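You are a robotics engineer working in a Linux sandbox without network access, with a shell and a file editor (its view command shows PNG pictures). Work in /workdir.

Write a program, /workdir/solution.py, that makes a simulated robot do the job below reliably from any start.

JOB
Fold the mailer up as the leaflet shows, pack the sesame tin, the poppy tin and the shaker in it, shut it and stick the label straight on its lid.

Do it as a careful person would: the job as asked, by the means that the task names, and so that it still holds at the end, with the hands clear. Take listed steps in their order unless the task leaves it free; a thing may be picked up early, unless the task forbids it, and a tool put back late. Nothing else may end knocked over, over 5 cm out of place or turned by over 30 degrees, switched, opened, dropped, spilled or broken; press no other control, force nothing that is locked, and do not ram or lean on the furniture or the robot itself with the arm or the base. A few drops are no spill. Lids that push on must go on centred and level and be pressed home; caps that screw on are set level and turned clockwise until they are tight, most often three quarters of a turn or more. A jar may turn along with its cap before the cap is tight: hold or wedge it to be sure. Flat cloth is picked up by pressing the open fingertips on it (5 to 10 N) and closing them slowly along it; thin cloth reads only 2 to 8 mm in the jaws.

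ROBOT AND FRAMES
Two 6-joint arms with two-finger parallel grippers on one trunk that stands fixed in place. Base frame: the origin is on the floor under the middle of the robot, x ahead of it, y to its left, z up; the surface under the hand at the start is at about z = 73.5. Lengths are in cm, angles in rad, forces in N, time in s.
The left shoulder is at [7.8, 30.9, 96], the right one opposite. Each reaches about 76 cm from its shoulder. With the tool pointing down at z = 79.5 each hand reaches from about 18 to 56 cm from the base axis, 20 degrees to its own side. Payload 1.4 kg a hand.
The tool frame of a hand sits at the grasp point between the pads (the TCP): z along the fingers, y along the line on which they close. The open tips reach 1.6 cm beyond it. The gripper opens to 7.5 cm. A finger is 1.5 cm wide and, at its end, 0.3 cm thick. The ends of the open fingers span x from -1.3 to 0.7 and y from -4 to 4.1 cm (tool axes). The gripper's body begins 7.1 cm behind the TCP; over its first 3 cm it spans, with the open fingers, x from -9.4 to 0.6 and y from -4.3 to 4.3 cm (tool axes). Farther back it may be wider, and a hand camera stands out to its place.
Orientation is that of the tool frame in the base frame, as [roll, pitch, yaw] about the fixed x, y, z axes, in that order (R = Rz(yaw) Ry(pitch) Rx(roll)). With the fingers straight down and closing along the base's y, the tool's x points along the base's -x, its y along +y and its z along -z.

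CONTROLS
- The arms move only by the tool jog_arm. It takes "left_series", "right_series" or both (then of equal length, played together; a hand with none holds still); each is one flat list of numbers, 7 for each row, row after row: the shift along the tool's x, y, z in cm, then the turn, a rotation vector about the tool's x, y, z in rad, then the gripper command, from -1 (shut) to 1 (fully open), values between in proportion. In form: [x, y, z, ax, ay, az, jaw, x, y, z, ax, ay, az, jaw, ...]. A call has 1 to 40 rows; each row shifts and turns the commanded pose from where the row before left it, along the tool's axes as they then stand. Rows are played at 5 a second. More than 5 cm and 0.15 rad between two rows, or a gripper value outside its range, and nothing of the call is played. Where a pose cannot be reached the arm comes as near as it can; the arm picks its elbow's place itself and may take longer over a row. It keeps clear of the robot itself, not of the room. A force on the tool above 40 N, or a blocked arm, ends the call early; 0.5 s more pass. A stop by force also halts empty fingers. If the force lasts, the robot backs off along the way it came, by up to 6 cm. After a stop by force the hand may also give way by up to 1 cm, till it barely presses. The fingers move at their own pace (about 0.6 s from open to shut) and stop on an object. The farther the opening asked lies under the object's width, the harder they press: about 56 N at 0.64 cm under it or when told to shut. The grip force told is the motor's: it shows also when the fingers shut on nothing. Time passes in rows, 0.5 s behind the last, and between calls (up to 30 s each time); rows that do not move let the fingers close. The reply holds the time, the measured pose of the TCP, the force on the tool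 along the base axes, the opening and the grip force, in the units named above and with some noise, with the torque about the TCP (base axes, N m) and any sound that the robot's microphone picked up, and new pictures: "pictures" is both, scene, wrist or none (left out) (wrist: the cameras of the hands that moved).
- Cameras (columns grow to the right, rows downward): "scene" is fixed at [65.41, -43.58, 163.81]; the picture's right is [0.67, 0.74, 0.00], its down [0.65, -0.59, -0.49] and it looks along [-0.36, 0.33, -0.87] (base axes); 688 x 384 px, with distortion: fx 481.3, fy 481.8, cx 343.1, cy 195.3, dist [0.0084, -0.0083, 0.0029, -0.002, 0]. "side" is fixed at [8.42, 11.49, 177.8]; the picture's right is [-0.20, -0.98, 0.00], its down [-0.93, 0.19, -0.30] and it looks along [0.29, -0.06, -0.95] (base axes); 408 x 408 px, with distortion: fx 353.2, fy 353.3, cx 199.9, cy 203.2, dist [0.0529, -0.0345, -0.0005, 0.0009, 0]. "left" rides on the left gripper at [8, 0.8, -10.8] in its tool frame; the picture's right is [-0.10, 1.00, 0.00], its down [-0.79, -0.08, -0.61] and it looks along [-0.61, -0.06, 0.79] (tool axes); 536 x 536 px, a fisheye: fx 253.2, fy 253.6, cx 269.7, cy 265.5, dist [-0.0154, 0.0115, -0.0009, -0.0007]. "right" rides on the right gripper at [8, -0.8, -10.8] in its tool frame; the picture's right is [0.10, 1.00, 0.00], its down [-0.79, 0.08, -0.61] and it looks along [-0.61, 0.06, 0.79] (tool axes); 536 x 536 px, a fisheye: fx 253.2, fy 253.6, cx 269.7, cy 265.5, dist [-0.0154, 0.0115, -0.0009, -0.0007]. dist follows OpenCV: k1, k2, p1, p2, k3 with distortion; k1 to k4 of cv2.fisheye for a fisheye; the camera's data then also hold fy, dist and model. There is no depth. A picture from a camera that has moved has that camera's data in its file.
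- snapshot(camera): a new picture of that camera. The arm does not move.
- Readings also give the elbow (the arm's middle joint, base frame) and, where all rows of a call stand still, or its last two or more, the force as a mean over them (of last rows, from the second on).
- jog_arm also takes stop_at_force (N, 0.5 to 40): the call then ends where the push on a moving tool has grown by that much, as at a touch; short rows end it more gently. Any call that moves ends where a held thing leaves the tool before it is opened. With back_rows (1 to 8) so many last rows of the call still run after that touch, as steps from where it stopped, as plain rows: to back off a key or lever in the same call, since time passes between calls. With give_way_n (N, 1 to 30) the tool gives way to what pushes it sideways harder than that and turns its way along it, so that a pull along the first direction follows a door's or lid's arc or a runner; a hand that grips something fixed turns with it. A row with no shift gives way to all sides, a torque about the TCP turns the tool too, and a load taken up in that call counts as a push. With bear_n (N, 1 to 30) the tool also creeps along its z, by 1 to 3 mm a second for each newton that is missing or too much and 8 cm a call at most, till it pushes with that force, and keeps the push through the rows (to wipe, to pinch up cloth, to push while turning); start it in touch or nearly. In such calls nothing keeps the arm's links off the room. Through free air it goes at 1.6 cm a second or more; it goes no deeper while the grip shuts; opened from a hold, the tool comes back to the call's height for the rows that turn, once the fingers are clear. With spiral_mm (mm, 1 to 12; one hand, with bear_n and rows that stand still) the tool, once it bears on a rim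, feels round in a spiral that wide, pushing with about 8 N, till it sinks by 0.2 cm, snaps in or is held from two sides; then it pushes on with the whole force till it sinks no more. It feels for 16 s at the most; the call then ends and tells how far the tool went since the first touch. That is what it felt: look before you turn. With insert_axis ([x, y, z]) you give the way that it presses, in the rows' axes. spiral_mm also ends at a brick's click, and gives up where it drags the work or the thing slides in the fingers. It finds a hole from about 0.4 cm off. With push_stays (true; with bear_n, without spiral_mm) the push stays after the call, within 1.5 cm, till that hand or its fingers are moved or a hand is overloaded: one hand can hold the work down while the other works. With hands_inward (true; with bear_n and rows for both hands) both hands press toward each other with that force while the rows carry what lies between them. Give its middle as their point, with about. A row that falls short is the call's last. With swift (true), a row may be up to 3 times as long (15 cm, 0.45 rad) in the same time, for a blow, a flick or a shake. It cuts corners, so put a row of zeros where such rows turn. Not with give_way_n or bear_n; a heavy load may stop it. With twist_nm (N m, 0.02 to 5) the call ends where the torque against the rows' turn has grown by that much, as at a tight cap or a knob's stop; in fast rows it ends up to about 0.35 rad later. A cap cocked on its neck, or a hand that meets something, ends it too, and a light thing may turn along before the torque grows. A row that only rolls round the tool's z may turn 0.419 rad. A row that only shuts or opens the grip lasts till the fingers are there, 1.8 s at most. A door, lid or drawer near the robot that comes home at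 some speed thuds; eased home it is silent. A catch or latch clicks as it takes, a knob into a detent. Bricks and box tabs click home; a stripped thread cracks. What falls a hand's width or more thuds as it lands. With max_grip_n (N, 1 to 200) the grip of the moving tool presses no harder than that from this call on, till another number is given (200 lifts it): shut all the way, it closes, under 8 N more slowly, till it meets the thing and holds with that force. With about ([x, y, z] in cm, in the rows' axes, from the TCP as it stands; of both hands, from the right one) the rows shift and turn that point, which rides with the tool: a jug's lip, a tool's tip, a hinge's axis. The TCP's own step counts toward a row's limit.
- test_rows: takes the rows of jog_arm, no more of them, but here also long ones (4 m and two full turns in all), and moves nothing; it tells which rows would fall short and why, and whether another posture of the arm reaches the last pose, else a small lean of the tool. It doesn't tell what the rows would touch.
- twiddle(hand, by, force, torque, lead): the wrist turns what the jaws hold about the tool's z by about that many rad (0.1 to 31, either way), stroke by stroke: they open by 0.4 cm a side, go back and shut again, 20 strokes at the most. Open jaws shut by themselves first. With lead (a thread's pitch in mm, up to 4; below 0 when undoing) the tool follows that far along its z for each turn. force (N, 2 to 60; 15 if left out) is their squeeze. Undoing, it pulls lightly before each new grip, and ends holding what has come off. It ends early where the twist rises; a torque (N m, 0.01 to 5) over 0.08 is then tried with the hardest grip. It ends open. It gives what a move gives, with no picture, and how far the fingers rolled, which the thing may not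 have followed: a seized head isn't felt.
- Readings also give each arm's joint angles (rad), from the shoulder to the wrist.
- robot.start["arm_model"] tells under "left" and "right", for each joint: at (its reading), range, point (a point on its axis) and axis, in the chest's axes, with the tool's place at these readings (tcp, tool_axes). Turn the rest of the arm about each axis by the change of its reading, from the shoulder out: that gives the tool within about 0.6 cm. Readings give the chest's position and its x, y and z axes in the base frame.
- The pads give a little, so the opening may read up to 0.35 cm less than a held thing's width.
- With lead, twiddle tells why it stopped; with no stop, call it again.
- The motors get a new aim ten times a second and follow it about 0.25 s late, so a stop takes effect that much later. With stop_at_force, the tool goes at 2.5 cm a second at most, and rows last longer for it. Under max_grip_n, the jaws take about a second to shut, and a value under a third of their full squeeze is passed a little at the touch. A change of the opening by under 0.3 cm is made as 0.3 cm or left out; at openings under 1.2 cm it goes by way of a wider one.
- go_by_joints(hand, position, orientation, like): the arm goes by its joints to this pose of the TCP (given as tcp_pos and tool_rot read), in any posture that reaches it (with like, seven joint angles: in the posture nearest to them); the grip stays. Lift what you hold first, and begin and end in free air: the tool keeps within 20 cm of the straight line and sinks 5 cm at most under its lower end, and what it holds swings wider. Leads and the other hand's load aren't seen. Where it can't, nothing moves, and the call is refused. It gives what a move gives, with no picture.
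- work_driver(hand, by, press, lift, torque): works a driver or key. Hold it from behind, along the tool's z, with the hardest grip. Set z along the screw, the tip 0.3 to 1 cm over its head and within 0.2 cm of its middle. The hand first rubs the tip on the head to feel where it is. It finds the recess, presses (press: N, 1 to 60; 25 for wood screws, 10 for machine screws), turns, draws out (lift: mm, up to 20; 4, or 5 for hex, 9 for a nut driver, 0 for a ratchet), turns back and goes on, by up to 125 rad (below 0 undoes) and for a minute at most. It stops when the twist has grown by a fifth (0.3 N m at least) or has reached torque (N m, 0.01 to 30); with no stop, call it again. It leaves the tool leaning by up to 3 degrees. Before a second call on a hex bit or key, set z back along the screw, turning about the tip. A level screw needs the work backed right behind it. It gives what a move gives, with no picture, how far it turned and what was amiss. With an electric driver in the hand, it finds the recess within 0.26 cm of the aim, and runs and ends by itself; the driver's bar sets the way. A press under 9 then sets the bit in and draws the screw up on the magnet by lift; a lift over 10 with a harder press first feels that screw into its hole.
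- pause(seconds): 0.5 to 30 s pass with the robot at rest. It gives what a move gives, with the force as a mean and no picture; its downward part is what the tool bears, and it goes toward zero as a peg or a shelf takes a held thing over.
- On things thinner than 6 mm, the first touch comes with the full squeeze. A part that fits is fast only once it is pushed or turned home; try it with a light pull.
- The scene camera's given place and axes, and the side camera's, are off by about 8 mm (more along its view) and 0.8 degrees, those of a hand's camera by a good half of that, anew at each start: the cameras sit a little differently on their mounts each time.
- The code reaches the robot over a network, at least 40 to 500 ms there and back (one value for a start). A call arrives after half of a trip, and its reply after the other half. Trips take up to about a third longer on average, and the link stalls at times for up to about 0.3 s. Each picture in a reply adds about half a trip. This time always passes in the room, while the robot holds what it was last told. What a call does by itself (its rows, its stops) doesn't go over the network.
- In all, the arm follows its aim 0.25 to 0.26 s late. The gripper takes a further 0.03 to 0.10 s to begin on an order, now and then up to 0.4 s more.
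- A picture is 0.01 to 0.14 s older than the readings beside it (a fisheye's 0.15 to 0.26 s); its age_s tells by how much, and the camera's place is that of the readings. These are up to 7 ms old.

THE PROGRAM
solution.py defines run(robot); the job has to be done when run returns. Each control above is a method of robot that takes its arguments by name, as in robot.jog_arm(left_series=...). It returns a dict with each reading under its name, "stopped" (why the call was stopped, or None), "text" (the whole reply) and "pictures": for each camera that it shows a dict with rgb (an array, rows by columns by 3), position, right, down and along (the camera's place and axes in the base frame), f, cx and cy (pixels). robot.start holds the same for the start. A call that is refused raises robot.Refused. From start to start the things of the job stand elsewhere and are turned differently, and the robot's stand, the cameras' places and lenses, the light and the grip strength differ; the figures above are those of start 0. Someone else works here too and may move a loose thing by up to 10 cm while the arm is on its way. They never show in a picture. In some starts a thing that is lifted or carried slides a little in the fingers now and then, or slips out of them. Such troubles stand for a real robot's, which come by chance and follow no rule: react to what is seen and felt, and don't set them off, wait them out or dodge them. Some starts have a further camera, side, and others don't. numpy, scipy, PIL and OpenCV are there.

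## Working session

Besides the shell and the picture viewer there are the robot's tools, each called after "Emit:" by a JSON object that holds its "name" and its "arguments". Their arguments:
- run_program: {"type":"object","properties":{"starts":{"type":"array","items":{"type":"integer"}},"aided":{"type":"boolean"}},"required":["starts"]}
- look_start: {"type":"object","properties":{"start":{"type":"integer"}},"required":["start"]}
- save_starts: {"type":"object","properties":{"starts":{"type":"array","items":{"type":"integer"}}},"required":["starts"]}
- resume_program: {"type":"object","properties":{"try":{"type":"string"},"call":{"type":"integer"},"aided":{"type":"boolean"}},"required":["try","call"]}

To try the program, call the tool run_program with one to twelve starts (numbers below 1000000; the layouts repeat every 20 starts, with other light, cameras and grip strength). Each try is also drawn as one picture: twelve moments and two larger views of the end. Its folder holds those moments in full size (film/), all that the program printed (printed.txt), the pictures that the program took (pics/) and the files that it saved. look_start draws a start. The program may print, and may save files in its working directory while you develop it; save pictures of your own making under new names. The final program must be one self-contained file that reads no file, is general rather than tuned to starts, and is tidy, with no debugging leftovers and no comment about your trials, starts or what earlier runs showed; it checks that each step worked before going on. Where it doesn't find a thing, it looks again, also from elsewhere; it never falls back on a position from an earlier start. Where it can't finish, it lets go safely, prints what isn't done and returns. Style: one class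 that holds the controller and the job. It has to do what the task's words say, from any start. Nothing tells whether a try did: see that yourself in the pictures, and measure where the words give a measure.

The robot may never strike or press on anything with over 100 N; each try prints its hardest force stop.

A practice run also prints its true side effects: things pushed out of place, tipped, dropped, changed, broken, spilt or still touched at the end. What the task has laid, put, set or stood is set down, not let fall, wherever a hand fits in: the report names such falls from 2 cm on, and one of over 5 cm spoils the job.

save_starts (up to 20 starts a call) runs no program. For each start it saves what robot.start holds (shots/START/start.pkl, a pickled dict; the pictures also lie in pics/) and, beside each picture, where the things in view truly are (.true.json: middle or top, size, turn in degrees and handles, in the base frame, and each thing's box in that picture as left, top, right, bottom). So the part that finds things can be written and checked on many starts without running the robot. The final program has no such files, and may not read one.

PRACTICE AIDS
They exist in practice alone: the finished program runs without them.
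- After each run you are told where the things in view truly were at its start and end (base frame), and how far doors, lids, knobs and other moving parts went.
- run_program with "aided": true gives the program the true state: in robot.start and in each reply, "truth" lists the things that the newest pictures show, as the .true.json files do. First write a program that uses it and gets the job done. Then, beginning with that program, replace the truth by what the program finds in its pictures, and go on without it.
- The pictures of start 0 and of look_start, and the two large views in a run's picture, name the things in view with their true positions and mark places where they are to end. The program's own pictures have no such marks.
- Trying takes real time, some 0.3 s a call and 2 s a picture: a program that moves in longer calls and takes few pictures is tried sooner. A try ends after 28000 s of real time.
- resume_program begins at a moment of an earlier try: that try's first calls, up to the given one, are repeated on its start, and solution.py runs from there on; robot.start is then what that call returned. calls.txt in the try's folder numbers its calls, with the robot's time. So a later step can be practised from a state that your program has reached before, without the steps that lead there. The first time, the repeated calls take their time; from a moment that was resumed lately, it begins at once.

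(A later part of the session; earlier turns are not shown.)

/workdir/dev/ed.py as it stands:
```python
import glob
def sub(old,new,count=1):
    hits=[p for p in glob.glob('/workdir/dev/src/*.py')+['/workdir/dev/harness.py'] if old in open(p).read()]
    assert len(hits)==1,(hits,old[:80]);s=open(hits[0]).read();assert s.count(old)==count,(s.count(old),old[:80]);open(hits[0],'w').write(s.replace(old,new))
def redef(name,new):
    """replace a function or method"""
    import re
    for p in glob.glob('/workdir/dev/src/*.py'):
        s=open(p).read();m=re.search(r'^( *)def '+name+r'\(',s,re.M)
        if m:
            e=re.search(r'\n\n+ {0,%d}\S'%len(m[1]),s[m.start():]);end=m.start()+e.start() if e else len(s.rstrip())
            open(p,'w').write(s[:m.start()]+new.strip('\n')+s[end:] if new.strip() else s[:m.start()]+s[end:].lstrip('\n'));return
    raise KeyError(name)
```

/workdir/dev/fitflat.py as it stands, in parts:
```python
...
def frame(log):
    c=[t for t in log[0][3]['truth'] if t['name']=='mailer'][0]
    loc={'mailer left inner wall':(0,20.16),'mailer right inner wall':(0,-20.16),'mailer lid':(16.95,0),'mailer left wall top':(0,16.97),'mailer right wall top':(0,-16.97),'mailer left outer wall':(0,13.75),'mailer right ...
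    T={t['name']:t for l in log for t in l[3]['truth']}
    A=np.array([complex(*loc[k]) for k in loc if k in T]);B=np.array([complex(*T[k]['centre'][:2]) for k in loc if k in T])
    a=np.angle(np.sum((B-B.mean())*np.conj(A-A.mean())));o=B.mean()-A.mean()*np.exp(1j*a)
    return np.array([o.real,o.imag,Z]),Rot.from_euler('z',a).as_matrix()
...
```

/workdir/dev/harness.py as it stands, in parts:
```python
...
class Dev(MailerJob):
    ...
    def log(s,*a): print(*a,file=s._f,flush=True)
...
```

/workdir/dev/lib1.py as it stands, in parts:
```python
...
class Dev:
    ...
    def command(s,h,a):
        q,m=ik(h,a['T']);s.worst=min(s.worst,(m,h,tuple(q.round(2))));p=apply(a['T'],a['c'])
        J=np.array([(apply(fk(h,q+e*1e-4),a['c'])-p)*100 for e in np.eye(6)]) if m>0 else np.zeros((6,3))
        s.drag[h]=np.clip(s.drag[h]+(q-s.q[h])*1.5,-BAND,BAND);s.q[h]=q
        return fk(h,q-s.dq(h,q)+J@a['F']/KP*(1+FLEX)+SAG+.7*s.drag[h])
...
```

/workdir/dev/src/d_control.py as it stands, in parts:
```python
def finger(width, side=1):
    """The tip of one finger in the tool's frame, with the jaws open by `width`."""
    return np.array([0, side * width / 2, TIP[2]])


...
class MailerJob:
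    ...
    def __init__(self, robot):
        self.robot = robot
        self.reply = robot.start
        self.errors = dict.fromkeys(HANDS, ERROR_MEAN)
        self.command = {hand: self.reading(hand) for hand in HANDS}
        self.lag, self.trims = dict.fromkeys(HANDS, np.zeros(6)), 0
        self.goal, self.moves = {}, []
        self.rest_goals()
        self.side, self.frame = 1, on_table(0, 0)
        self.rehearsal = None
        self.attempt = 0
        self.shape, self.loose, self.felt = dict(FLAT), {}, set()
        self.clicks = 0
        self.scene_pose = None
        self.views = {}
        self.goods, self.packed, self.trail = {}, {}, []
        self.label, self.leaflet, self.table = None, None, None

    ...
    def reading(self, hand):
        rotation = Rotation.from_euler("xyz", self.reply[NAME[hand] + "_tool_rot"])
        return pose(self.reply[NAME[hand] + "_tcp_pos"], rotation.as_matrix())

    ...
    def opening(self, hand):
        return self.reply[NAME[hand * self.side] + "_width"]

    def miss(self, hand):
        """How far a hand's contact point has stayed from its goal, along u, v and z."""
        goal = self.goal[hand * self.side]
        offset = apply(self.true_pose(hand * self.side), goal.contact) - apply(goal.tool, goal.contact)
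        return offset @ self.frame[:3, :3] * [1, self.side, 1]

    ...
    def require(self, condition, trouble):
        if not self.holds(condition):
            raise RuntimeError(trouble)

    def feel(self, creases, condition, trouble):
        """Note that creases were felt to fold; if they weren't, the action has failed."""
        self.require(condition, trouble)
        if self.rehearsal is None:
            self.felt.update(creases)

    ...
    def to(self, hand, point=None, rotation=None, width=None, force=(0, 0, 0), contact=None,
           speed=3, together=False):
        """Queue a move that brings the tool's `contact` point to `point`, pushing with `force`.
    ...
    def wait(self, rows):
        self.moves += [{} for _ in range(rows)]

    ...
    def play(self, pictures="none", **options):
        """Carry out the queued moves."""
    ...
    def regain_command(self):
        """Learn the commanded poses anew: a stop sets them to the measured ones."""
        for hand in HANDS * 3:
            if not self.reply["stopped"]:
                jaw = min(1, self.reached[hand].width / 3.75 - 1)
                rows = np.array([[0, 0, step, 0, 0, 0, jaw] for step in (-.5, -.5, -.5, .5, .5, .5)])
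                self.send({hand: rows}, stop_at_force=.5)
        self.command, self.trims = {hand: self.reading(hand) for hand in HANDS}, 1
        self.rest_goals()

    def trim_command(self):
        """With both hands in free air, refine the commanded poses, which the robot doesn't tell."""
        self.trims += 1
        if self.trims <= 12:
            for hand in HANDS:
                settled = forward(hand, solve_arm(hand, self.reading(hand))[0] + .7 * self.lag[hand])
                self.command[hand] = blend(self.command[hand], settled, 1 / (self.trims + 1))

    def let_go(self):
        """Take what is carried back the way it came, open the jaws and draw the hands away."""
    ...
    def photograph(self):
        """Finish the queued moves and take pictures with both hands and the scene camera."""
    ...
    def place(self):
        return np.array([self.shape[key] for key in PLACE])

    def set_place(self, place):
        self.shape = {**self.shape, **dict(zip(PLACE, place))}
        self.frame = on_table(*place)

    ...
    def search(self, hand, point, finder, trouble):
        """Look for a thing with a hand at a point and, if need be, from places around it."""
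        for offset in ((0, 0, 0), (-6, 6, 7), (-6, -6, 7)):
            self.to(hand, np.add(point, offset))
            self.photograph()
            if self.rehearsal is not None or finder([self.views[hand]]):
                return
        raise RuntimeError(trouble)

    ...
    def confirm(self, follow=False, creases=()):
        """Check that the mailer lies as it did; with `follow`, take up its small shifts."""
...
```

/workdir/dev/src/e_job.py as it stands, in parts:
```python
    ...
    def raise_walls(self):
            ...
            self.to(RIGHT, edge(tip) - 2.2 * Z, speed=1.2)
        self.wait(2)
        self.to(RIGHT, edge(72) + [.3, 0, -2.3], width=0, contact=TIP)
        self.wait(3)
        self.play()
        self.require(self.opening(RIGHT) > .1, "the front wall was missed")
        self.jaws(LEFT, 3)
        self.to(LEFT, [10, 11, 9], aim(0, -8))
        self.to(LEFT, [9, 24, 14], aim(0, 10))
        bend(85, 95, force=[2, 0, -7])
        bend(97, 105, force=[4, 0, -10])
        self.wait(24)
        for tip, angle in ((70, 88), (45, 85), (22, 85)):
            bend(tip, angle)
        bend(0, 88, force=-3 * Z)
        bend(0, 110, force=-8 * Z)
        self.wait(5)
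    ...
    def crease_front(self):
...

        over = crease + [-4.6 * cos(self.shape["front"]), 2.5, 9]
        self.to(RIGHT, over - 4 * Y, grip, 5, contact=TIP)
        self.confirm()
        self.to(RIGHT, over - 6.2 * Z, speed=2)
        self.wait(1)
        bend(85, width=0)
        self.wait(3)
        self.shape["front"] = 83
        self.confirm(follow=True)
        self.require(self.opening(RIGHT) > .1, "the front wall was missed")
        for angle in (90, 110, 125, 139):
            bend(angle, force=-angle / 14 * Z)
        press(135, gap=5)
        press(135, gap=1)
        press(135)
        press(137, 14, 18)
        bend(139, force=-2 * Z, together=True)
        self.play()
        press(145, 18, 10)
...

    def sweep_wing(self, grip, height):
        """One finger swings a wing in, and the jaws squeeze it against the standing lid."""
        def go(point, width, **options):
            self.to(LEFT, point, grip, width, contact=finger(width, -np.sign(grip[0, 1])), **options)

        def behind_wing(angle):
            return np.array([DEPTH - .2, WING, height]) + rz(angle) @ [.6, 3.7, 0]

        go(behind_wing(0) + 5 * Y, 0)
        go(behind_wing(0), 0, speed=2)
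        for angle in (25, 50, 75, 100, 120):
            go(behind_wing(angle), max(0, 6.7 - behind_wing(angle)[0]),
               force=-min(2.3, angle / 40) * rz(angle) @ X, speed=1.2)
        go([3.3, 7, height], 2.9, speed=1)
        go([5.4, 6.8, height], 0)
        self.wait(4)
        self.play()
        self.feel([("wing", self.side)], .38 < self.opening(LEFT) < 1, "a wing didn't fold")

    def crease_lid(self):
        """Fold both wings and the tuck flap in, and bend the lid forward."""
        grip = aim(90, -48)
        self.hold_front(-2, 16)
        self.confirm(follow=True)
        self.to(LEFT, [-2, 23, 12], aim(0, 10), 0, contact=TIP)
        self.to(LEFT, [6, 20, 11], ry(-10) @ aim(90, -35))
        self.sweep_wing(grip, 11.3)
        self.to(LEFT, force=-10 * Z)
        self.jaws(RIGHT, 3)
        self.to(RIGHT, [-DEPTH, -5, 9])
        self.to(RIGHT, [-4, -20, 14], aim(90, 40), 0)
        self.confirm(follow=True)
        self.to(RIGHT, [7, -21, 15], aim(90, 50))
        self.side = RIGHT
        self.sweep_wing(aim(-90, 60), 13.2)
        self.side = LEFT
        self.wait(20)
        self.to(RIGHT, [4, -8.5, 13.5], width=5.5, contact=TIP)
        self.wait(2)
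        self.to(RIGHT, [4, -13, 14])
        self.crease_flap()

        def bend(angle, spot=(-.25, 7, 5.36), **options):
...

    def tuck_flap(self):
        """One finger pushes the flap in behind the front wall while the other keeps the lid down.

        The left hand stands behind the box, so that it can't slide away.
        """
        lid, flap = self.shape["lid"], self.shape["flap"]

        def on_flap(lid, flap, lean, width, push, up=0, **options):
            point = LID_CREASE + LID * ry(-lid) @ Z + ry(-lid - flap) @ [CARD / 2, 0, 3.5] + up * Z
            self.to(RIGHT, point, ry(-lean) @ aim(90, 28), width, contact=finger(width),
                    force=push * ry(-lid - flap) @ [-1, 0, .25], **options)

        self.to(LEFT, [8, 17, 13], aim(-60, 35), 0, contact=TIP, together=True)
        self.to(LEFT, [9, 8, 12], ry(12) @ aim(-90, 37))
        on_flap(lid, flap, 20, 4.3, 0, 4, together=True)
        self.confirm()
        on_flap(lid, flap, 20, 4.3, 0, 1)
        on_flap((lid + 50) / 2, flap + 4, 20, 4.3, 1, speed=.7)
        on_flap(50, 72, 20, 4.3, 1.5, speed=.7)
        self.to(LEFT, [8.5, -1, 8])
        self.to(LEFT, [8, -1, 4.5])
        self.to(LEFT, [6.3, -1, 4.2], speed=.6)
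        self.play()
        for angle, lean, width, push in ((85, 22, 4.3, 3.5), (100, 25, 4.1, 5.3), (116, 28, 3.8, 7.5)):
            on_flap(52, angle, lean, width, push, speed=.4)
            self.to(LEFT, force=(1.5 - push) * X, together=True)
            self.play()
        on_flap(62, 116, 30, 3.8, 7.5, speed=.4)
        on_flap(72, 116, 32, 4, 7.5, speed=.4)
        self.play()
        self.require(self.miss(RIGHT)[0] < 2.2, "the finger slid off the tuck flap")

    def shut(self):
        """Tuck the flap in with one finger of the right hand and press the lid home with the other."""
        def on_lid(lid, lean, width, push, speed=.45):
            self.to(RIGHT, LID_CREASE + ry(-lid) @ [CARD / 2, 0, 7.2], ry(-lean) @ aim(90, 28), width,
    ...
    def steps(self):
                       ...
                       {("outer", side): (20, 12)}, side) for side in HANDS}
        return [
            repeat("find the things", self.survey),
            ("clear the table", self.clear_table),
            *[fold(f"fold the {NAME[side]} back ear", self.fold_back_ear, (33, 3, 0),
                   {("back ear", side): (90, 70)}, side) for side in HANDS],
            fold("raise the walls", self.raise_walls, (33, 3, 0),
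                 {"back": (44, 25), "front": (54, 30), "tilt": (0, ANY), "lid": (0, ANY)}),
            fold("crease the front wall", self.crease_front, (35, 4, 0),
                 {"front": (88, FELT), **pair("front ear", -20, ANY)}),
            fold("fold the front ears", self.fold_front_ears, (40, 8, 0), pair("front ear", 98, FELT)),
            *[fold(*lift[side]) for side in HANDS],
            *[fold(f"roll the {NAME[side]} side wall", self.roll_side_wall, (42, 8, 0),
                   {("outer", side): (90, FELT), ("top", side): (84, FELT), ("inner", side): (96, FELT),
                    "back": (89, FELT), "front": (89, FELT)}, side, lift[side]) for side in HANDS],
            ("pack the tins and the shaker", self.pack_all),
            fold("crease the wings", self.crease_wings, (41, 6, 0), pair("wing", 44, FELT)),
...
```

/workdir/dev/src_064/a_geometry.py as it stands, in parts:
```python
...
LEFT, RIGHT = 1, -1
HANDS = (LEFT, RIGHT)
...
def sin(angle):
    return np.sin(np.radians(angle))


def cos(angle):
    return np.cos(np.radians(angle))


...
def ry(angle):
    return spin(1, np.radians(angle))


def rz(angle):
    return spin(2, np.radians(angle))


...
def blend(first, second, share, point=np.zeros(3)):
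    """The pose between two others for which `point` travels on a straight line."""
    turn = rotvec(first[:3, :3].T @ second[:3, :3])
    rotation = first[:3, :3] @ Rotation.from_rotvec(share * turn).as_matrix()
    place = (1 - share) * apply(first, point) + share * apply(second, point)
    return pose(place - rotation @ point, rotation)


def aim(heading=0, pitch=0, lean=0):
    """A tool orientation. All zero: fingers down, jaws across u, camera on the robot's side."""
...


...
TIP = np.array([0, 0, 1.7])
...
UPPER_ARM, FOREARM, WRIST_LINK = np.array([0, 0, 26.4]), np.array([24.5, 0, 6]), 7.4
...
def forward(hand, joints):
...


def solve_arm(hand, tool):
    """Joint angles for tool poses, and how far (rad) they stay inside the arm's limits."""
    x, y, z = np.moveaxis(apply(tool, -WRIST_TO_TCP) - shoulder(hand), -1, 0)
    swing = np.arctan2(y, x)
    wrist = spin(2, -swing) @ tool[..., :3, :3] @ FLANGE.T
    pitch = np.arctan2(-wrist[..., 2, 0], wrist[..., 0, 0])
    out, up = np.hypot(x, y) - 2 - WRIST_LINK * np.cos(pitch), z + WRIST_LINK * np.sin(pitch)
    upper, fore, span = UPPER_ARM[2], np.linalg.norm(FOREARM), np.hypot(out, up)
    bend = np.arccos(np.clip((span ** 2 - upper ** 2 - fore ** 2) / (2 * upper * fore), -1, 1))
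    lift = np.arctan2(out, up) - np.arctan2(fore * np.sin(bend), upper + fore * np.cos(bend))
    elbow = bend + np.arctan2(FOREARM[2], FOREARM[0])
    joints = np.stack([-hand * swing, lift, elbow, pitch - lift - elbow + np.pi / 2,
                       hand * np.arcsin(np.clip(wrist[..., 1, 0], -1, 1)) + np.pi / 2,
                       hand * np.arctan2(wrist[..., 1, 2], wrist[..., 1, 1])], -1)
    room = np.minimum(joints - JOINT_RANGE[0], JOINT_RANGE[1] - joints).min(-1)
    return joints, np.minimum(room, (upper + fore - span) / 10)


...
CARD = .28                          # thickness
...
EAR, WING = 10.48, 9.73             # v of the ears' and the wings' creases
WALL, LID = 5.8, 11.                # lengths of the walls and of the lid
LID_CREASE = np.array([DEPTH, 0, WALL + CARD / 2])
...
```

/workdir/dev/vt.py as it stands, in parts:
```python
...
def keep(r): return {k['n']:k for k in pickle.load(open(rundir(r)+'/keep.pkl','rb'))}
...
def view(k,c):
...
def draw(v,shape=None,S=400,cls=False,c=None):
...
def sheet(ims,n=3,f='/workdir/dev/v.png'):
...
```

```bash
cd /workdir/dev; f(){ sed 's/ [ps][a-z]*=([^)]*)//g'; }; V=1 G='sweep_wing|let_go' ./sh.py 065:35 13-13 | f | cut -c1-150|head -6; V=1 G='confirm.*r\[-4' ./sh.py 065:35 13-13 | f |head -2| cut -c1-150; V=1 G='sweep_wing r' ./sh.py 065 13-13 | f | grep -v '###'| cut -c16-100; sed -n '/^DEPTH, WIDTH/,/^def panel_frames/p' src/a_geometry.py | head -50; S=500 python3 vt.py 065:35 127r 127s 065:44 124r
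```

```text
#### 065_start35
126 sweep_wing l[5.2 7.8 11]e[-.2 1 -.3]w0.5 L=-2 LLW=172
128 sweep_wing r[5.9 -7.3 13.4]e[.5 -.5 .2]w0.2 L=0 RLW=8 TF=2
129 let_go l[4.8 18.7 15]e[-.2 .3 -.4]w2.4 r[6.4 -17.6 15.4]e[0 -.1 -.2]w2.2 LLW=103 M=(40,5.8,-5,0) RLW=23
134 sweep_wing l[5.3 7.5 11.1]e[-.1 .7 -.2]w0.5 L=-2 LLW=172
136 sweep_wing r[5.7 -7.1 13.3]e[.3 -.3 .1]w0.2 L=0 RLW=6
#### 065_start35

r[5.7 -7.9 13.1]e[.3 -1.1 -.1]w0.6 RLW=172
r[5.6 -7.7 13.1]e[.2 -.9 -.1]w0.5 RLW=172
r[5.9 -7.3 13.4]e[.5 -.5 .2]w0.2 L=0 RLW=8 TF=2
r[5.7 -7.1 13.3]e[.3 -.3 .1]w0.2 L=0 RLW=6
r[5.8 -7.3 13.2]e[.4 -.5 0]w0.2 M=(39.3,5.3,-4,0) RLW=6
r[5.8 -7.2 13.4]e[.4 -.4 .2]w0.2 RLW=6
r[5.8 -7.4 13.4]e[.4 -.6 .2]w0.2 L=0 M=(39.6,5.6,1,0) RLW=5
r[5.7 -7.8 13.2]e[.3 -1 0]w0.5 M=(41.7,4.2,2,0) RLW=172
r[5.6 -8 12.9]e[.2 -1.2 -.3]w0.4 RLW=172
r[5.5 -7.8 13.2]e[.1 -1 0]w0.5 RLW=172
r[5.4 -7.6 13.1]e[0 -.8 -.1]w0.5 M=(42.6,5.1,4,0) RLW=172
r[5.6 -7.1 13]e[.2 -.3 -.2]w0.2 M=(39.3,11.7,3,0) RLW=5
r[5.2 -7.6 12.4]e[-.2 -.8 -.8]w0.5 M=(38.9,11.5,1,0) RLW=172
r[5.7 -7.7 13.1]e[.3 -.9 -.1]w0.6 M=(42.3,8,1,0) RLW=172

r[5.5 -8.2 13.3]e[.1 -1.4 .1]w0.5 M=(41.5,6.3,3,0) RLW=172
r[5.8 -8 13.1]e[.4 -1.2 -.1]w0.5 M=(43,5.9,5,0) RLW=172
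DEPTH, WIDTH = 5.65, 10.83          # half sizes of the base
EAR, WING = 10.48, 9.73             # v of the ears' and the wings' creases
WALL, LID = 5.8, 11.                # lengths of the walls and of the lid
LID_CREASE = np.array([DEPTH, 0, WALL + CARD / 2])


def draw_blank():
    """The flat blank as {panel: (parent, point on its crease, axis that folds it up, outline)}."""
    def mirrored(half):
        return half + [(u, -v) for u, v in half[::-1]]

    def strip(inner, outer, half):
        return [(-half, inner), (half, inner), (half, outer), (-half, outer)]

    ear = [(5.9, EAR), (11.2, EAR), (11.15, 13.4), (9.75, 15.8), (6.1, 15.8)]
    panels = {
        "base": (None, (0, 0), Z, mirrored([(-DEPTH, WIDTH), (DEPTH, WIDTH)])),
        "front": ("base", (-DEPTH, 0), Y,
                  mirrored([(-DEPTH, EAR), (-11.4, EAR), (-11.4, 1.1), (-10.5, .5)])),
        "back": ("base", (DEPTH, 0), -Y, mirrored([(DEPTH, EAR), (11.45, EAR)])),
        "lid": ("back", (11.45, 0), -Y, mirrored([(11.45, WING), (22.45, WING)])),
        "flap": ("lid", (22.45, 0), -Y,
                 mirrored([(22.45, 9.32), (26.2, 9.2), (27.4, 8.6), (27.86, 7.4)])),
    }
    for side in HANDS:
        for name, parent, crease, outline in (
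                ("front ear", "front", EAR, [(-u, v) for u, v in ear]),
                ("back ear", "back", EAR, ear),
                ("outer", "base", WIDTH, strip(WIDTH, 16.62, 5.8)),
                ("top", ("outer", side), 16.62, strip(16.62, 17.32, 5.4)),
                ("inner", ("top", side), 17.32,
                 [(v, u) for u, v in mirrored([(17.32, 5.35), (23, 5.15), (23, 4.1), (23.3, 3.9),
                                               (23.3, 2.1), (23, 1.9)])]),
                ("wing", "lid", WING,
                 [(11.7, WING), (13, 12.3), (16.4, 14.7), (20.1, 14.7), (21.75, WING)])):
            panels[name, side] = (parent, (0, side * crease), side * X,
                                  [(u, side * v) for u, v in outline])
    return panels


def sample_outlines(panels, step=.7):
    """Points along all outlines: their place, direction, panel, and whether they are corners."""
    samples = []
    for index, (_, _, _, outline) in enumerate(panels.values()):
        corners = np.c_[outline, np.zeros(len(outline))]
        for start, end in zip(corners, np.roll(corners, -1, 0)):
            length = np.linalg.norm(end - start)
            samples += [(start + share * (end - start), (end - start) / length, index, share == 0)
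                        for share in np.linspace(0, 1, int(length / step) + 1, endpoint=False)]
    return map(np.array, zip(*samples))
```

View /workdir/dev/v.png

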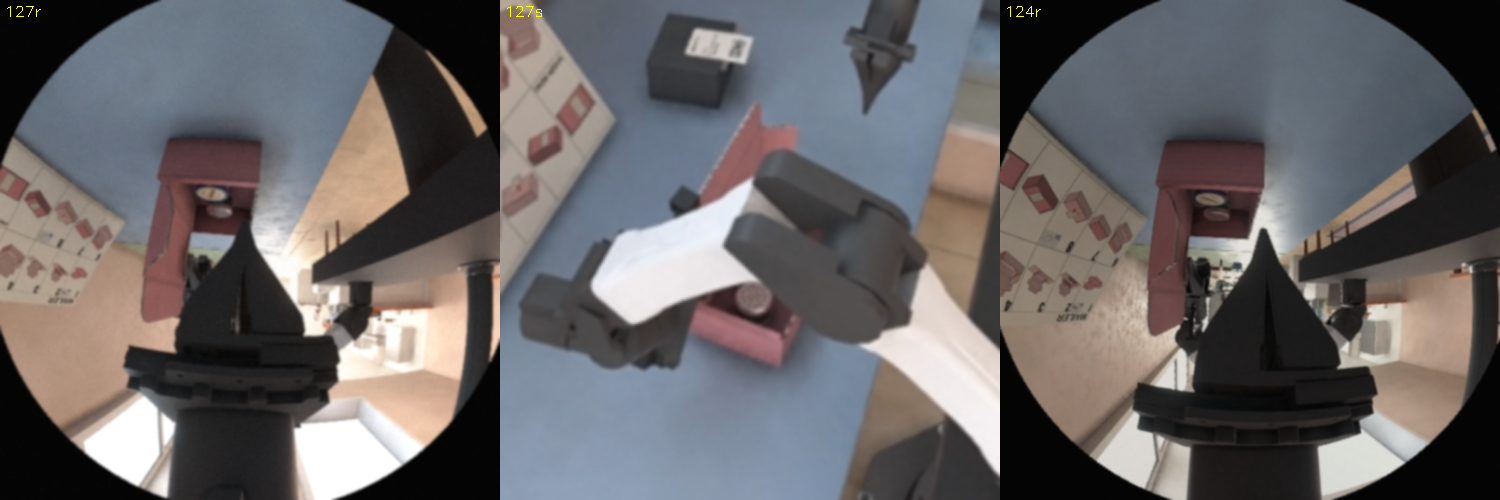

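```bash
cd /workdir/dev; cat > p.py <<'E'
from ed import *
redef('tuck_flap','''    def tuck_flap(self):
        """One finger pushes the flap in behind the front wall while the other keeps the lid down.

        The left hand stands behind the box, so that it can't slide away.
        """
        rest, flap, radius = self.shape["lid"], self.shape["flap"], 3.5
        half_shut = max(46, rest - 4)

        def on_flap(lid, flap, lean, width, push, up=0, **options):
            # What the push lacks of the moment that holds the lid, the finger adds by friction.
            moment = np.clip(.7 * (lid - rest), 0, 3 * push)
            drag = (moment - push * (radius + LID * cos(flap))) / (LID * sin(flap))
            point = LID_CREASE + LID * ry(-lid) @ Z + ry(-lid - flap) @ [CARD / 2, 0, radius] + up * Z
            self.to(RIGHT, point, ry(-lean) @ aim(90, 28), width, contact=finger(width),
                    force=ry(-lid - flap) @ [-push, 0, drag], **options)

        self.to(LEFT, [8, 17, 13], aim(-60, 35), 0, contact=TIP, together=True)
        self.to(LEFT, [9, 8, 12], ry(12) @ aim(-90, 37))
        on_flap(rest, flap, 20, 4.3, 0, 4, together=True)
        self.confirm()
        on_flap(rest, flap, 20, 4.3, 0, 1)
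        on_flap(half_shut, 72, 20, 4.3, 1.5, speed=.7)
        self.to(LEFT, [8.5, -1, 8])
        self.to(LEFT, [8, -1, 4.5])
        self.to(LEFT, [6.3, -1, 4.2], speed=.6)
        self.play()
        for angle, lean, width, push in ((85, 24, 4.2, 3.5), (100, 28, 4.1, 5.3), (116, 32, 3.8, 7.5)):
            on_flap(half_shut, angle, lean, width, push, speed=.4)
            self.to(LEFT, force=(1.2 - .9 * push) * X, together=True)
            self.play()
        on_flap(60, 116, 32, 3.8, 7.5, speed=.4)
        on_flap(73, 116, 32, 4, 7.5, speed=.4)
        self.play()
        self.require(self.miss(RIGHT)[0] < 2.2, "the finger slid off the tuck flap")
''')
redef('sweep_wing','''    def sweep_wing(self, grip, height):
        """One finger swings a wing in, and the jaws squeeze it against the standing lid."""
        def go(point, width, **options):
            self.to(LEFT, LID_CREASE + ry(-self.shape["lid"]) @ point, grip, width,
                    contact=finger(width, -np.sign(grip[0, 1])), **options)

        def behind_wing(angle):
            return np.array([-.2, WING, height]) + rz(angle) @ [.6, 3.1 - .15 * self.attempt, 0]

        go(behind_wing(0) + 5.5 * Y, 0)
        go(behind_wing(0), 0, speed=2)
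        for angle in (25, 50, 75, 100, 120):
            go(behind_wing(angle), 1.1 - behind_wing(angle)[0],
               force=-np.interp(angle, [30, 90], [0, 2.7]) * rz(angle) @ X, speed=1.2)
        go([-2.1, 7.2, height], 2.7, speed=1)
        go([-.25, 6.8, height], 0)
        self.wait(4)
        self.play()
        self.feel([("wing", self.side)], .38 < self.opening(LEFT) < 1, "a wing didn't fold")
''')
sub('self.sweep_wing(grip, 11.3)','self.sweep_wing(grip, 5.4)')
sub('self.sweep_wing(aim(-90, 60), 13.2)','self.sweep_wing(aim(-90, 60), 7.3)')
sub('''        self.confirm(follow=True)
        self.to(RIGHT, [7, -21, 15]''','''        self.confirm(follow=True, creases=["lid"])
        self.to(RIGHT, [7, -21, 15]''')
redef('trim_command','''    def trim_command(self):
        """With both hands in free air, refine the commanded poses, which the robot doesn't tell."""
        self.trims += 1
        if self.trims <= 12:
            for hand in HANDS:
                settled = forward(hand, solve_arm(hand, self.reading(hand))[0] + .7 * self.lag[hand])
                gap = np.linalg.norm(settled[:3, 3] - self.command[hand][:3, 3])
                self.command[hand] = blend(self.command[hand], settled, .8 if gap > .7 else 1 / (self.trims + 1))
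''')
sub('''                self.command = {hand: self.reading(hand) for hand in HANDS}
                rows = [''','''                self.command, self.trims = {hand: self.reading(hand) for hand in HANDS}, 1
                rows = [''')
E
python3 p.py; f(){ sed 's/ [ps][a-z]*=([^)]*)//g'; }; V=1 N=34 W=330 ./sh.py 065:43 5-5 | f | sed 's/the commanded pose is now.*one//' | cut -c1-220
```

```text
#### 065_start43
== 5 crease the front wall call 51 t 237 517 | PLACE [37 2 0] .0 [9 2 4 7.5 9 9 9 9 9 9]
52 confirm l[-1.2 12.7 2.7]e[-.2 .2 -.1]w0.0 r[-1 -12.4 2.4]e[0 .1 -.4]w0.0 | SEE 307 .71 [35.4 2 5.7] err [.1 .1 -.3]
53 act l[-3.1 20.2 13.9]e[-.1 .2 -.1] r[-3.2 -20.2 14]e[-.2 -.2 0] M=(36.8,1.8,2,0) | SEE 457 .89 [36.9 2.1 1.9] err [.1 .3 -.1] | PLACE [36.9 2.1 1.9] .0 [9 1.5 3.2 7.5 9 9 9 9 9 9]
54 confirm l[-2.3 20.3 13.9]e[-.1 .3 -.1] r[-8.1 -1.5 9.1]e[.2 0 0]w5.1 BW=44 | SEE 314 .75 [36.9 2.1 1.9] err [.1 .3 -.1]
55 confirm l[-2.3 20.3 13.9]e[-.1 .3 -.1] r[-5.5 2.7 4]e[.5 .2 .3]w0.2 FW=84 M=(38.3,2.1,3,1) | SEE 297 .69 [38.6 2.4 3.5] err [.3 .3 .5]
56 crease_front !! stopped in row 20 (right hand): the arm was blocked;  [-1.3, .7, -.4] [-34.0, -18.2, 5.0] l[-6.2 9.3 5.8]e[-3.5 .3 2.5]w0.0 r[5.6 7.7 6.4]e[8.5 5.2 3.9]w0.2 BW=35 FW=139 LFE=-4 M=(42,3.7,-3,0) RFE=-4
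FAIL crease the front wall stopped in row 20 (right hand): the arm was blocked; 
57 let_go !! stopped in row 1 (right hand): the force on the tool passed its limit at 40 N (the readings are from after the [-.2, -.4, -.3] [-9.8, -4.2, -2.7] l[-5.2 8.1 5.9]e[1.4 -10.3 -10.6]w2.0 r[2.8 9.5 6.8]e[-6.1 25
58 act l[-1.7 20.1 14.2]e[.1 -.1 .2] r[-3.7 -19.4 14.9]e[.5 .4 .9] FW=77 M=(47.7,5.4,-2,21) | SEE 379 .69 [47.5 5.7 -1.4] err [-.2 .3 .6] BW=29~2/36? FW=77~1/77 tilt=22~0/? LFE=0~2/-1 RFE=1~3/-1
59 act l[-1.8 20.3 18]e[0 .1 0] r[-3.7 -19.7 18.2]e[.6 .1 .2] | SEE 542 .89 [47.6 5.8 -1.4] err [-.1 .4 .6] BW=30~1/36? FW=76~1/77 tilt=22~0/? LFE=1~2/-1 RFE=-3~3/-1 | PLACE [35.5 4 -6] .0 [9 2.3 7.7 4.8 9 9 9 9 9 9]
60 confirm l[-12.2 16.4 18.2]e[.1 0 .2] r[-4.9 -4.5 9]e[.8 .5 .6]w4.5 BW=47 | SEE 398 .76 [47.5 5.8 -1.5] err [-.2 .4 .5]
61 hold_front r[-3 -.8 6.2]e[2.6 1.7 3.2]w1.1 BW=61 FW=63 LOW=2 M=(49.6,6.4,-2,33) ROW=2
62 act l[-4.7 19.5 13.9]e[-.1 -.1 -.1] r[0 -19.9 13.9]e[.4 .2 -.1] M=(39.5,5.7,-4,0)
63 act l[-4.7 19.5 13.9]e[-.1 -.1 -.1] r[0 -19.9 13.9]e[.4 .2 -.1] | SEE 445 .85 [39.5 6 -4.1] err [0 .3 -.1] BW=44~1/61? FW=61~1/63? tilt=1~1/? L=2~2/0? | PLACE [35.5 4 -6] .0 [9 2.3 7.7 6.1 9 9 9 9 9 9]
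64 confirm l[-1 12.5 2.6]e[0 0 -.2]w0.0 r[-.5 -12.1 2.9]e[.5 .4 .1]w0.0 | SEE 314 .71 [39.6 5.8 -4.3] err [.1 .1 -.3]
65 act l[-4.8 19.7 13.9]e[-.2 .1 -.1] r[-.1 -20 13.9]e[.3 .1 -.1] LOW=0 M=(36,3.8,-4,0) ROW=0 | SEE 435 .89 [36.2 4.2 -3.8] err [.2 .4 .2] | PLACE [36.2 4.2 -3.8] .0 [9 2.3 5.6 6.8 9 9 9 9 9 9]
66 confirm l[-4.7 19.7 13.9]e[-.2 .1 -.1] r[-7.3 -1 9.2]e[.7 .5 0]w5.0 BW=43 | SEE 277 .72 [36.2 4.2 -3.8] err [.2 .4 .2]
67 confirm l[-4.7 19.7 13.9]e[-.2 .1 -.1] r[-5.3 3.1 4]e[.7 .6 .3]w0.2 FW=80 M=(37.6,4.2,-3,4) | SEE 301 .69 [38 4.6 -2.3] err [.4 .4 .7]
68 crease_front l[-1.2 9.7 2.3]e[1.5 .7 -1.1]w0.0 r[-1 3 1.7]e[2 .5 -.8]w0.2 BW=39 FW=135 M=(40.8,3.2,-3,0)
69 crease_front l[-2.4 10.8 .3]e[-.1 1.8 -2.6]w0.0 r[-2.6 -8 12.2]e[.4 0 .2]w2.5 FW=107 LFE=4 M=(41.5,3,-12,0)
70 crease_front l[-2.4 10.8 .2]e[-.6 1.8 -1.7]w0.0 FW=110
71 crease_front l[-7.9 14.8 10.1]e[.1 -.2 .1]w0.0 FW=78 LFE=2 M=(41.9,2.9,-13,0)
FAIL crease the front wall the front wall wasn't pressed down
72 let_go l[-9.3 17.5 16.9]e[-.1 -.1 .1]w2.0 r[-2.3 -17.9 16.6]e[0 .2 -.1]w4.5
73 act l[-3.6 19.6 14]e[.2 -.3 0] r[-1.9 -19.9 14]e[.3 .2 0] | SEE 468 .84 [42.1 3.3 -13.5] err [.2 .4 -.5] FW=77~2/78? LFE=3~2/2 RFE=-1~2/-1 | PLACE [42.1 3.3 -13.5] .0 [9 9 3 9 9 9 9 9 9 9]
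74 confirm l[-11.6 18.9 14]e[.2 -.2 0] r[-6.1 -1.1 9.4]e[.6 .4 .3]w5.0 | SEE 323 .78 [42.1 3.2 -13.5] err [.2 .3 -.5]
75 confirm l[-11.6 18.9 14]e[.2 -.2 0] r[-5.6 2.8 4]e[.3 .3 .2]w0.2 BW=41 FW=81 M=(43.3,2.6,-12,3) | SEE 309 .72 [43.8 2.9 -11.7] err [.5 .3 .3]
76 crease_front !! stopped in row 17 (right hand): the force on the tool passed its limit at 40 N (the readings are from after th [1.0, .3, -.6] [-7.6, -4.8, -2.4] l[-9.6 13.2 9.4]e[-6.9 4.2 6]w0.9 r[-.6 4.2 3.9]e[2.3 1.
FAIL crease the front wall stopped in row 17 (right hand): the force on the tool passed its limit at 40 N (the readings are from after the stop); 
77 let_go !! stopped in row 11 (right hand): the force on the tool passed its limit at 40 N (the readings are from after th [.3, -.8, -.9] [7.0, 2.6, .0] l[-10.6 16.2 16.8]e[0 0 -.1]w2.9 r[.4 5 4.9]e[-8.3 21.6 -4.5]w2.2 
78 act l[-7.2 19 13.8]e[-.2 .1 -.2] r[.8 -20.2 15.2]e[-.3 -.1 1.2] M=(50.2,-.6,-11,0) | SEE 299 .57 [49.9 -.3 -12] err [-.3 .3 -1] FW=83~2/103? LFE=-0~2/-1 RFE=-15~10/-1
79 act l[-6.9 19.1 18.1]e[.1 .1 .1] r[.8 -20.3 18.4]e[-.3 -.1 .4] FW=81 | SEE 524 .94 [50.4 -.4 -10.9] err [.2 .2 .1] FW=79~1/81 LFE=0~2/-1 RFE=-3~2/-1 | PLACE [35.5 4 -6] .0 [8.7 2.3 7.7 5.8 9 9 9 9 9 9]
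80 confirm l[-13.7 21.2 18.2]e[.2 .1 .2] r[-5.7 -4.9 8.5]e[-.1 .1 0]w4.4 BW=46 | SEE 349 .75 [50.3 -.5 -10.8] err [.1 .1 .2]
81 hold_front r[-5.9 -2.5 3]e[-.2 0 0]w0.2 BW=44 FW=91 M=(50.9,-.5,-10,0)
```

```bash
cd /workdir/dev; python3 - <<'E'
from vt import *
import re
def spare(h,T):
    j=solve_arm(h,T)[0];b=j[2]-np.arctan2(6,24.5);f=np.linalg.norm(FOREARM);return 26.4+f-np.sqrt(26.4**2+f*f+2*26.4*f*np.cos(b))
from collections import defaultdict
M=defaultdict(list)
for d in sorted(glob.glob('/workdir/runs/06[45]_start*')):
    C=pickle.load(open(d+'/calls.pkl','rb'));step=None;o=[];tr={};m=defaultdict(lambda:99)
    for l in open(d+'/log.txt'):
        x=re.match(r'== (\d+)',l)
        if x: step=int(x[1])
        x=re.match(r'(\d+) (\w+)',l)
        if not x: continue
        n=int(x[1]);tr.update(re.findall(r' (\w+)=(\S+)',l))
        for h,c in C[n-1].items(): m[step,h]=min(m[step,h],spare(h,c[1]))
        if '40 N' in l: print(d[-11:],n,x[2],[round(spare(h,c[1]),1) for h,c in C[n-1].items()])
        if step==5 and (x[2]=='crease_front' or (x[2]=='confirm' and re.search(r'r \[ *-[58]',l))) and len(o)<6: o.append(f"{tr['M'][1:5]}/{tr.get('FW')}"+(f"(d{spare(-1,C[n-1][-1][1]):.1f})" if len(o)==2 else ''))
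    for k,v in m.items(): M[k].append(v)
    print(d[-11:],*o)
for k in sorted(M):
    if min(M[k])<4: print(k,np.sort(M[k])[:8].round(1))
E
f(){ sed 's/ [ps][a-z]*=([^)]*)//g'; }; V=1 W=330 G='!!|FAIL|PLACE' ./sh.py 065:39 10-10 | f|cut -c1-330; V=1 W=330 G='!!|FAIL|PLACE' ./sh.py 065:53 15-15 | f | grep -v regain|cut -c1-250
```

```text
064_start21 34.6/55 35.1/80 36.1/139(d2.5) 36.3/146 36.3/156 36.3/90
064_start22 34.9/54 35.5/80 35.9/140(d2.6) 35.9/146 35.9/155 35.9/90
064_start26 35.3/54 36.2/80 37.3/139(d3.1) 37.3/145 37.3/153 37.5/89
064_start28 35.3/54 35.5/80 36.3/139(d4.3) 36.3/145 36.3/151 36.9/88
064_start30 35.3/54 35.7/80 36.1/140(d2.7) 36.1/147 36.1/156 36.1/90
064_start32 34.9/54 35.6/80 36.2/139(d3.1) 36.2/146 36.2/153 36.2/89
064_start34 35.2/55 35.4/82 36.9/139(d5.2) 37.1/144 37.1/150 37.7/88
064_start35 35.1/54 35.4/81 36.1/138(d1.5) 36.2/136 36.6/122 38,3/78
064_start36 34.9/55 35.5/80 36.5/139(d2.6) 36.7/145 36.7/153 36.8/89
064_start37 35.3/54 35.7/80 36.5/139(d4.4) 36.8/146 36.8/154 36.8/90
064_start38
064_start39 35.3/54 36,7/80 36.8/140(d2.8) 36.8/146 36.8/153 37,8/89
065_start21 35.1/55 35.5/81 36.2/139(d3.5) 36.3/146 36.3/154 36.3/89
065_start32 35.2/54 35.8/79 36.2/139(d2.9) 36.9/145 36.9/152 37.3/88
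065_start35 34.4/54 34.6/81 35,6/139(d1.9) 35,6/146 35,6/153 35.2/89
065_start38 35.1/54 35.8/79 36.1/140(d2.8) 36.1/146 36.1/154 36.4/90
065_start39 99 roll_side_wall [np.float64(16.4)]
065_start39 35.1/54 35.7/80 37.2/138(d5.0) 37.2/145 37.2/153 37.4/89
065_start40 35,4/55 35.6/80 35.9/139(d3.8) 36.2/146 36.2/153 36.2/89
065_start43 57 let_go [np.float64(21.7), np.float64(0.7)]
065_start43 76 crease_front [np.float64(17.1), np.float64(0.0)]
065_start43 77 let_go [np.float64(15.4), np.float64(0.8)]
065_start43 36.8/55 38.3/84 42,3/139(d0.2) 37.6/80 40.8/135 41.5/107
065_start44 37.6/54 38.4/79 38.9/139(d0.0) 40.7/142 40.7/145 41.5/85
065_start45 35.3/55 35.8/80 36.6/140(d2.1) 36.6/146 36.6/156 36.6/90
065_start47
065_start51 35.3/55 35.9/81 37.5/138(d2.7) 37.7/144 37.7/151 37.8/88
065_start53 35.3/55 35.7/81 37.5/138(d3.8) 37.8/144 37.8/151 38.3/88
(1, 1) [0.9 1.9 2.2 3.3 3.3 3.9 4.  4. ]
(2, -1) [ 1.2  6.3  6.7  7.9  8.   8.7  9.7 10.6]
(4, -1) [1.  1.2 1.5 1.5 1.5 1.8 2.2 2.6]
(4, 1) [1.5 1.5 1.5 1.5 1.6 1.7 1.8 1.9]
(5, -1) [0.  0.  1.5 1.9 2.1 2.5 2.6 2.6]
(11, 1) [3.3 3.5 3.6 4.6 5.3 5.6 5.6 5.7]
(12, 1) [ 3.8  7.2  8.8  9.5  9.5  9.8  9.9 10.1]
(13, -1) [2.4 2.9 3.8 4.  4.1 4.1 4.1 4.2]
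(14, -1) [0.  7.2 8.3 8.6 8.6 8.7 9.3 9.4]
(14, 1) [2.  2.  2.2 2.4 2.5 2.6 2.7 2.9]
#### 065_start39
(93) PLACE [41.3 7.2 -2] .0 [9 6.4 8.4 3.7 2.5 9 9 9 1.2 9]
99 roll_side_wall !! stopped in row 2 (right hand): the force on the tool passed its limit at 40 N (the readings are from after the [1.3, 2.1, -.2] r[.3 -10.4 1.1]e[.3 .1 -.7]w2.1 M=(41.5,7.1,-2,1) RIW=108
(99) FAIL roll the right side wall stopped in row 2 (right hand): the force on the tool passed its limit at 40 N (the readings are from after the stop); the commanded pose is now the measured one
(101) PLACE [41.6 7.4 -1.7] .0 [9 6.6 9 4 5.7 9 9 9 2.5 9]
108 roll_side_wall !! heard: click, click r[-1.1 -10.8 .4]e[-1.1 -.3 -.6]w0.9 RIW=100 RWT=80
#### 065_start53
(141) PLACE [44 6 30] .0 [8.7 9 9 6 9 7.3 9 9 9 9]
(141) PLACE [44 6 30] .0 [8.7 9 9 5.6 9 7.3 9 9 9 9]
(141) PLACE [44 6 30] .0 [8.7 9 9 5.6 9 7.3 9 9 9 9]
(141) PLACE [44 6 30] .0 [8.7 9 5.2 8.2 9 7.3 9 9 9 9]
(141) PLACE [44 6 30] .0 [8.7 9 6.3 9 9 7.3 9 9 9 9]
(141) PLACE [44 6 30] .0 [8.7 9 7.2 9 9 7.3 9 9 9 9]
(141) PLACE [44 6 30] .0 [8.7 9 9 5.6 9 7.3 9 9 9 9]
(143) PLACE [44.7 5.5 27.5] .0 [7.6 9 9 6.3 9 6.9 9 9 9 9]
146 take_label !! right hand SHORT: row 3 (row 3: the arm would meet the robot's body; short by 1.5 cm and .0 rad) l[-6.8 57.2 6.6]e[.1 -.1 .1] r[-9.8 3.3 8.6]e[-9.3 3.3 -.4]w4.0
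(147) FAIL stick the label on a pose was out of reach
(149) PLACE [44.6 5.3 27.2] .0 [7.6 9 9 6.3 9 7 9 9 9 9]
(149) PLACE [44.6 5.3 27.2] .0 [7.6 9 9 6 9 7 9 9 9 9]
(149) PLACE [44.6 5.3 27.2] .0 [7.6 9 9 6.2 9 7 9 9 9 9]
(149) PLACE [44.6 5.3 27.2] .0 [7.6 9 4.7 8.7 9 7 9 9 9 9]
(149) PLACE [44.6 5.3 27.2] .0 [7.6 9 5.8 9 9 7 9 9 9 9]
(149) PLACE [44.6 5.3 27.2] .0 [7.6 9 6.7 9 9 7 9 9 9 9]
(149) PLACE [44.6 5.3 27.2] .0 [7.6 9 9 6.2 9 7 9 9 9 9]
152 take_label !! right hand SHORT: row 3 (row 3: the arm would meet the robot's body; short by .7 cm and .0 rad) l[-6.1 57.1 6.2]e[-.2 .1 -.3] r[-9.5 3.1 8.1]e[-9 3.1 -.9]w4.0
(153) FAIL stick the label on a pose was out of reach
(155) PLACE [44.6 5.3 27.1] .0 [7.6 9 9 6.2 9 7.1 9 9 9 9]
(155) PLACE [44.6 5.3 27.1] .0 [7.6 9 9 6 9 7.1 9 9 9 9]
(155) PLACE [44.6 5.3 27.1] .0 [7.6 9 9 6.2 9 7.1 9 9 9 9]
(155) PLACE [44.6 5.3 27.1] .0 [7.6 9 4.6 8.7 9 7.1 9 9 9 9]
(155) PLACE [44.6 5.3 27.1] .0 [7.6 9 5.7 9 9 7.1 9 9 9 9]
(155) PLACE [44.6 5.3 27.1] .0 [7.6 9 6.7 9 9 7.1 9 9 9 9]
(155) PLACE [44.6 5.3 27.1] .0 [7.6 9 9 6.2 9 7.1 9 9 9 9]
```

```bash
cd /workdir/dev; cat > p.py <<'E'
from ed import *
sub('(upper + fore - span) / 10','(upper + fore - span - 1.2) / 12')
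sub('self.crease_front, (35, 4, 0)','self.crease_front, (34, 3, -12)')
sub('self.to(LEFT, [9, 24, 14], aim(0, 10))','self.to(LEFT, [8, 24, 13], aim(0, 18))')
sub('''        self.shape["front"] = 83
        self.confirm(follow=True)
''','''        self.shape["front"] = 83
        self.set_place(self.place() + self.frame[:3, 0])       # the blank slides along a little
        self.confirm(follow=True)
''')
sub('''        for offset in ((0, 0, 0), (-6, 6, 7), (-6, -6, 7)):
            self.to(hand, np.add(point, offset))
            self.photograph()
''','''        for offset in ((0, 0, 0), (-2, 6, 7), (-2, -6, 7)):
            self.to(hand, np.add(point, offset))
            self.photograph()
            self.to(hand, point)
''')
E
python3 p.py; python3 - <<'E'
from vt import *
K=keep('065:47');J=keep('065:53');print(list(J)[-12:])
ims=[]
for n,c in((1,1),(1,-1),(3,-1)):
    v=view(K[n],c);ims+=[draw(v,None,330),draw(v,None,330,True)]
n=[n for n in J if n<146][-2];v=view(J[n],-1);ims+=[draw(v,None,330),draw(view(J[n+1],-1),None,330)]
sheet(ims,4)
E
sed -n '/^def find_label/,/^def map_table/p' src/c_finders.py
```

```text
[143, 144, 145, 149, 150, 151, 155, 156, 157, 159, 160, 166]
def find_label(view, area, height, step=.1):
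    """The label lying level at a height, as (misfit in cm, x, y, heading), or None."""
    grid = plane(area, height, step)
    white = (view.light > 1) & (view.warmth > .14) & (abs(view.magenta) < .15)
    mask = (pick(white, project(view, grid)) > .5).astype("u1")
    mask = cv2.morphologyEx(mask, cv2.MORPH_CLOSE, disc(4))
    found = []
    for contour in cv2.findContours(mask, cv2.RETR_EXTERNAL, cv2.CHAIN_APPROX_NONE)[0]:
        if 38 < cv2.contourArea(contour) * step ** 2 < 75:
            rim = grid[contour[:, 0, 1], contour[:, 0, 0], :2]

            def misfit(guess):
                local = (rim - guess[:2]) @ rz(guess[2])[:2, :2]
                return (abs(local) - LABEL).max(1) - .3 * np.tanh(guess[3])

            for heading in (-60, 0, 60):
                fit = least_squares(misfit, [*rim.mean(0), heading, 0], loss="cauchy", f_scale=.15)
                found.append((np.percentile(abs(fit.fun), 75), *fit.x[:2], (fit.x[2] + 90) % 180 - 90))
    return min(found) if found and min(found)[0] < .2 else None


def map_table(views):
```

View /workdir/dev/v.png

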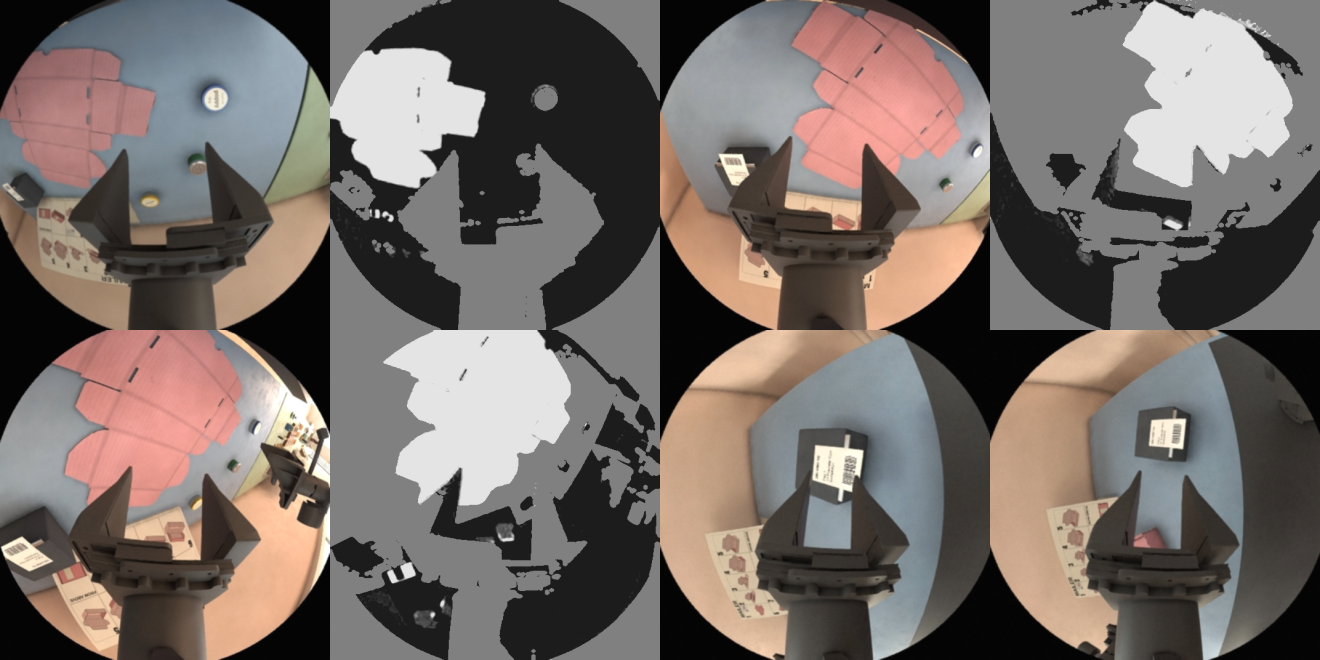

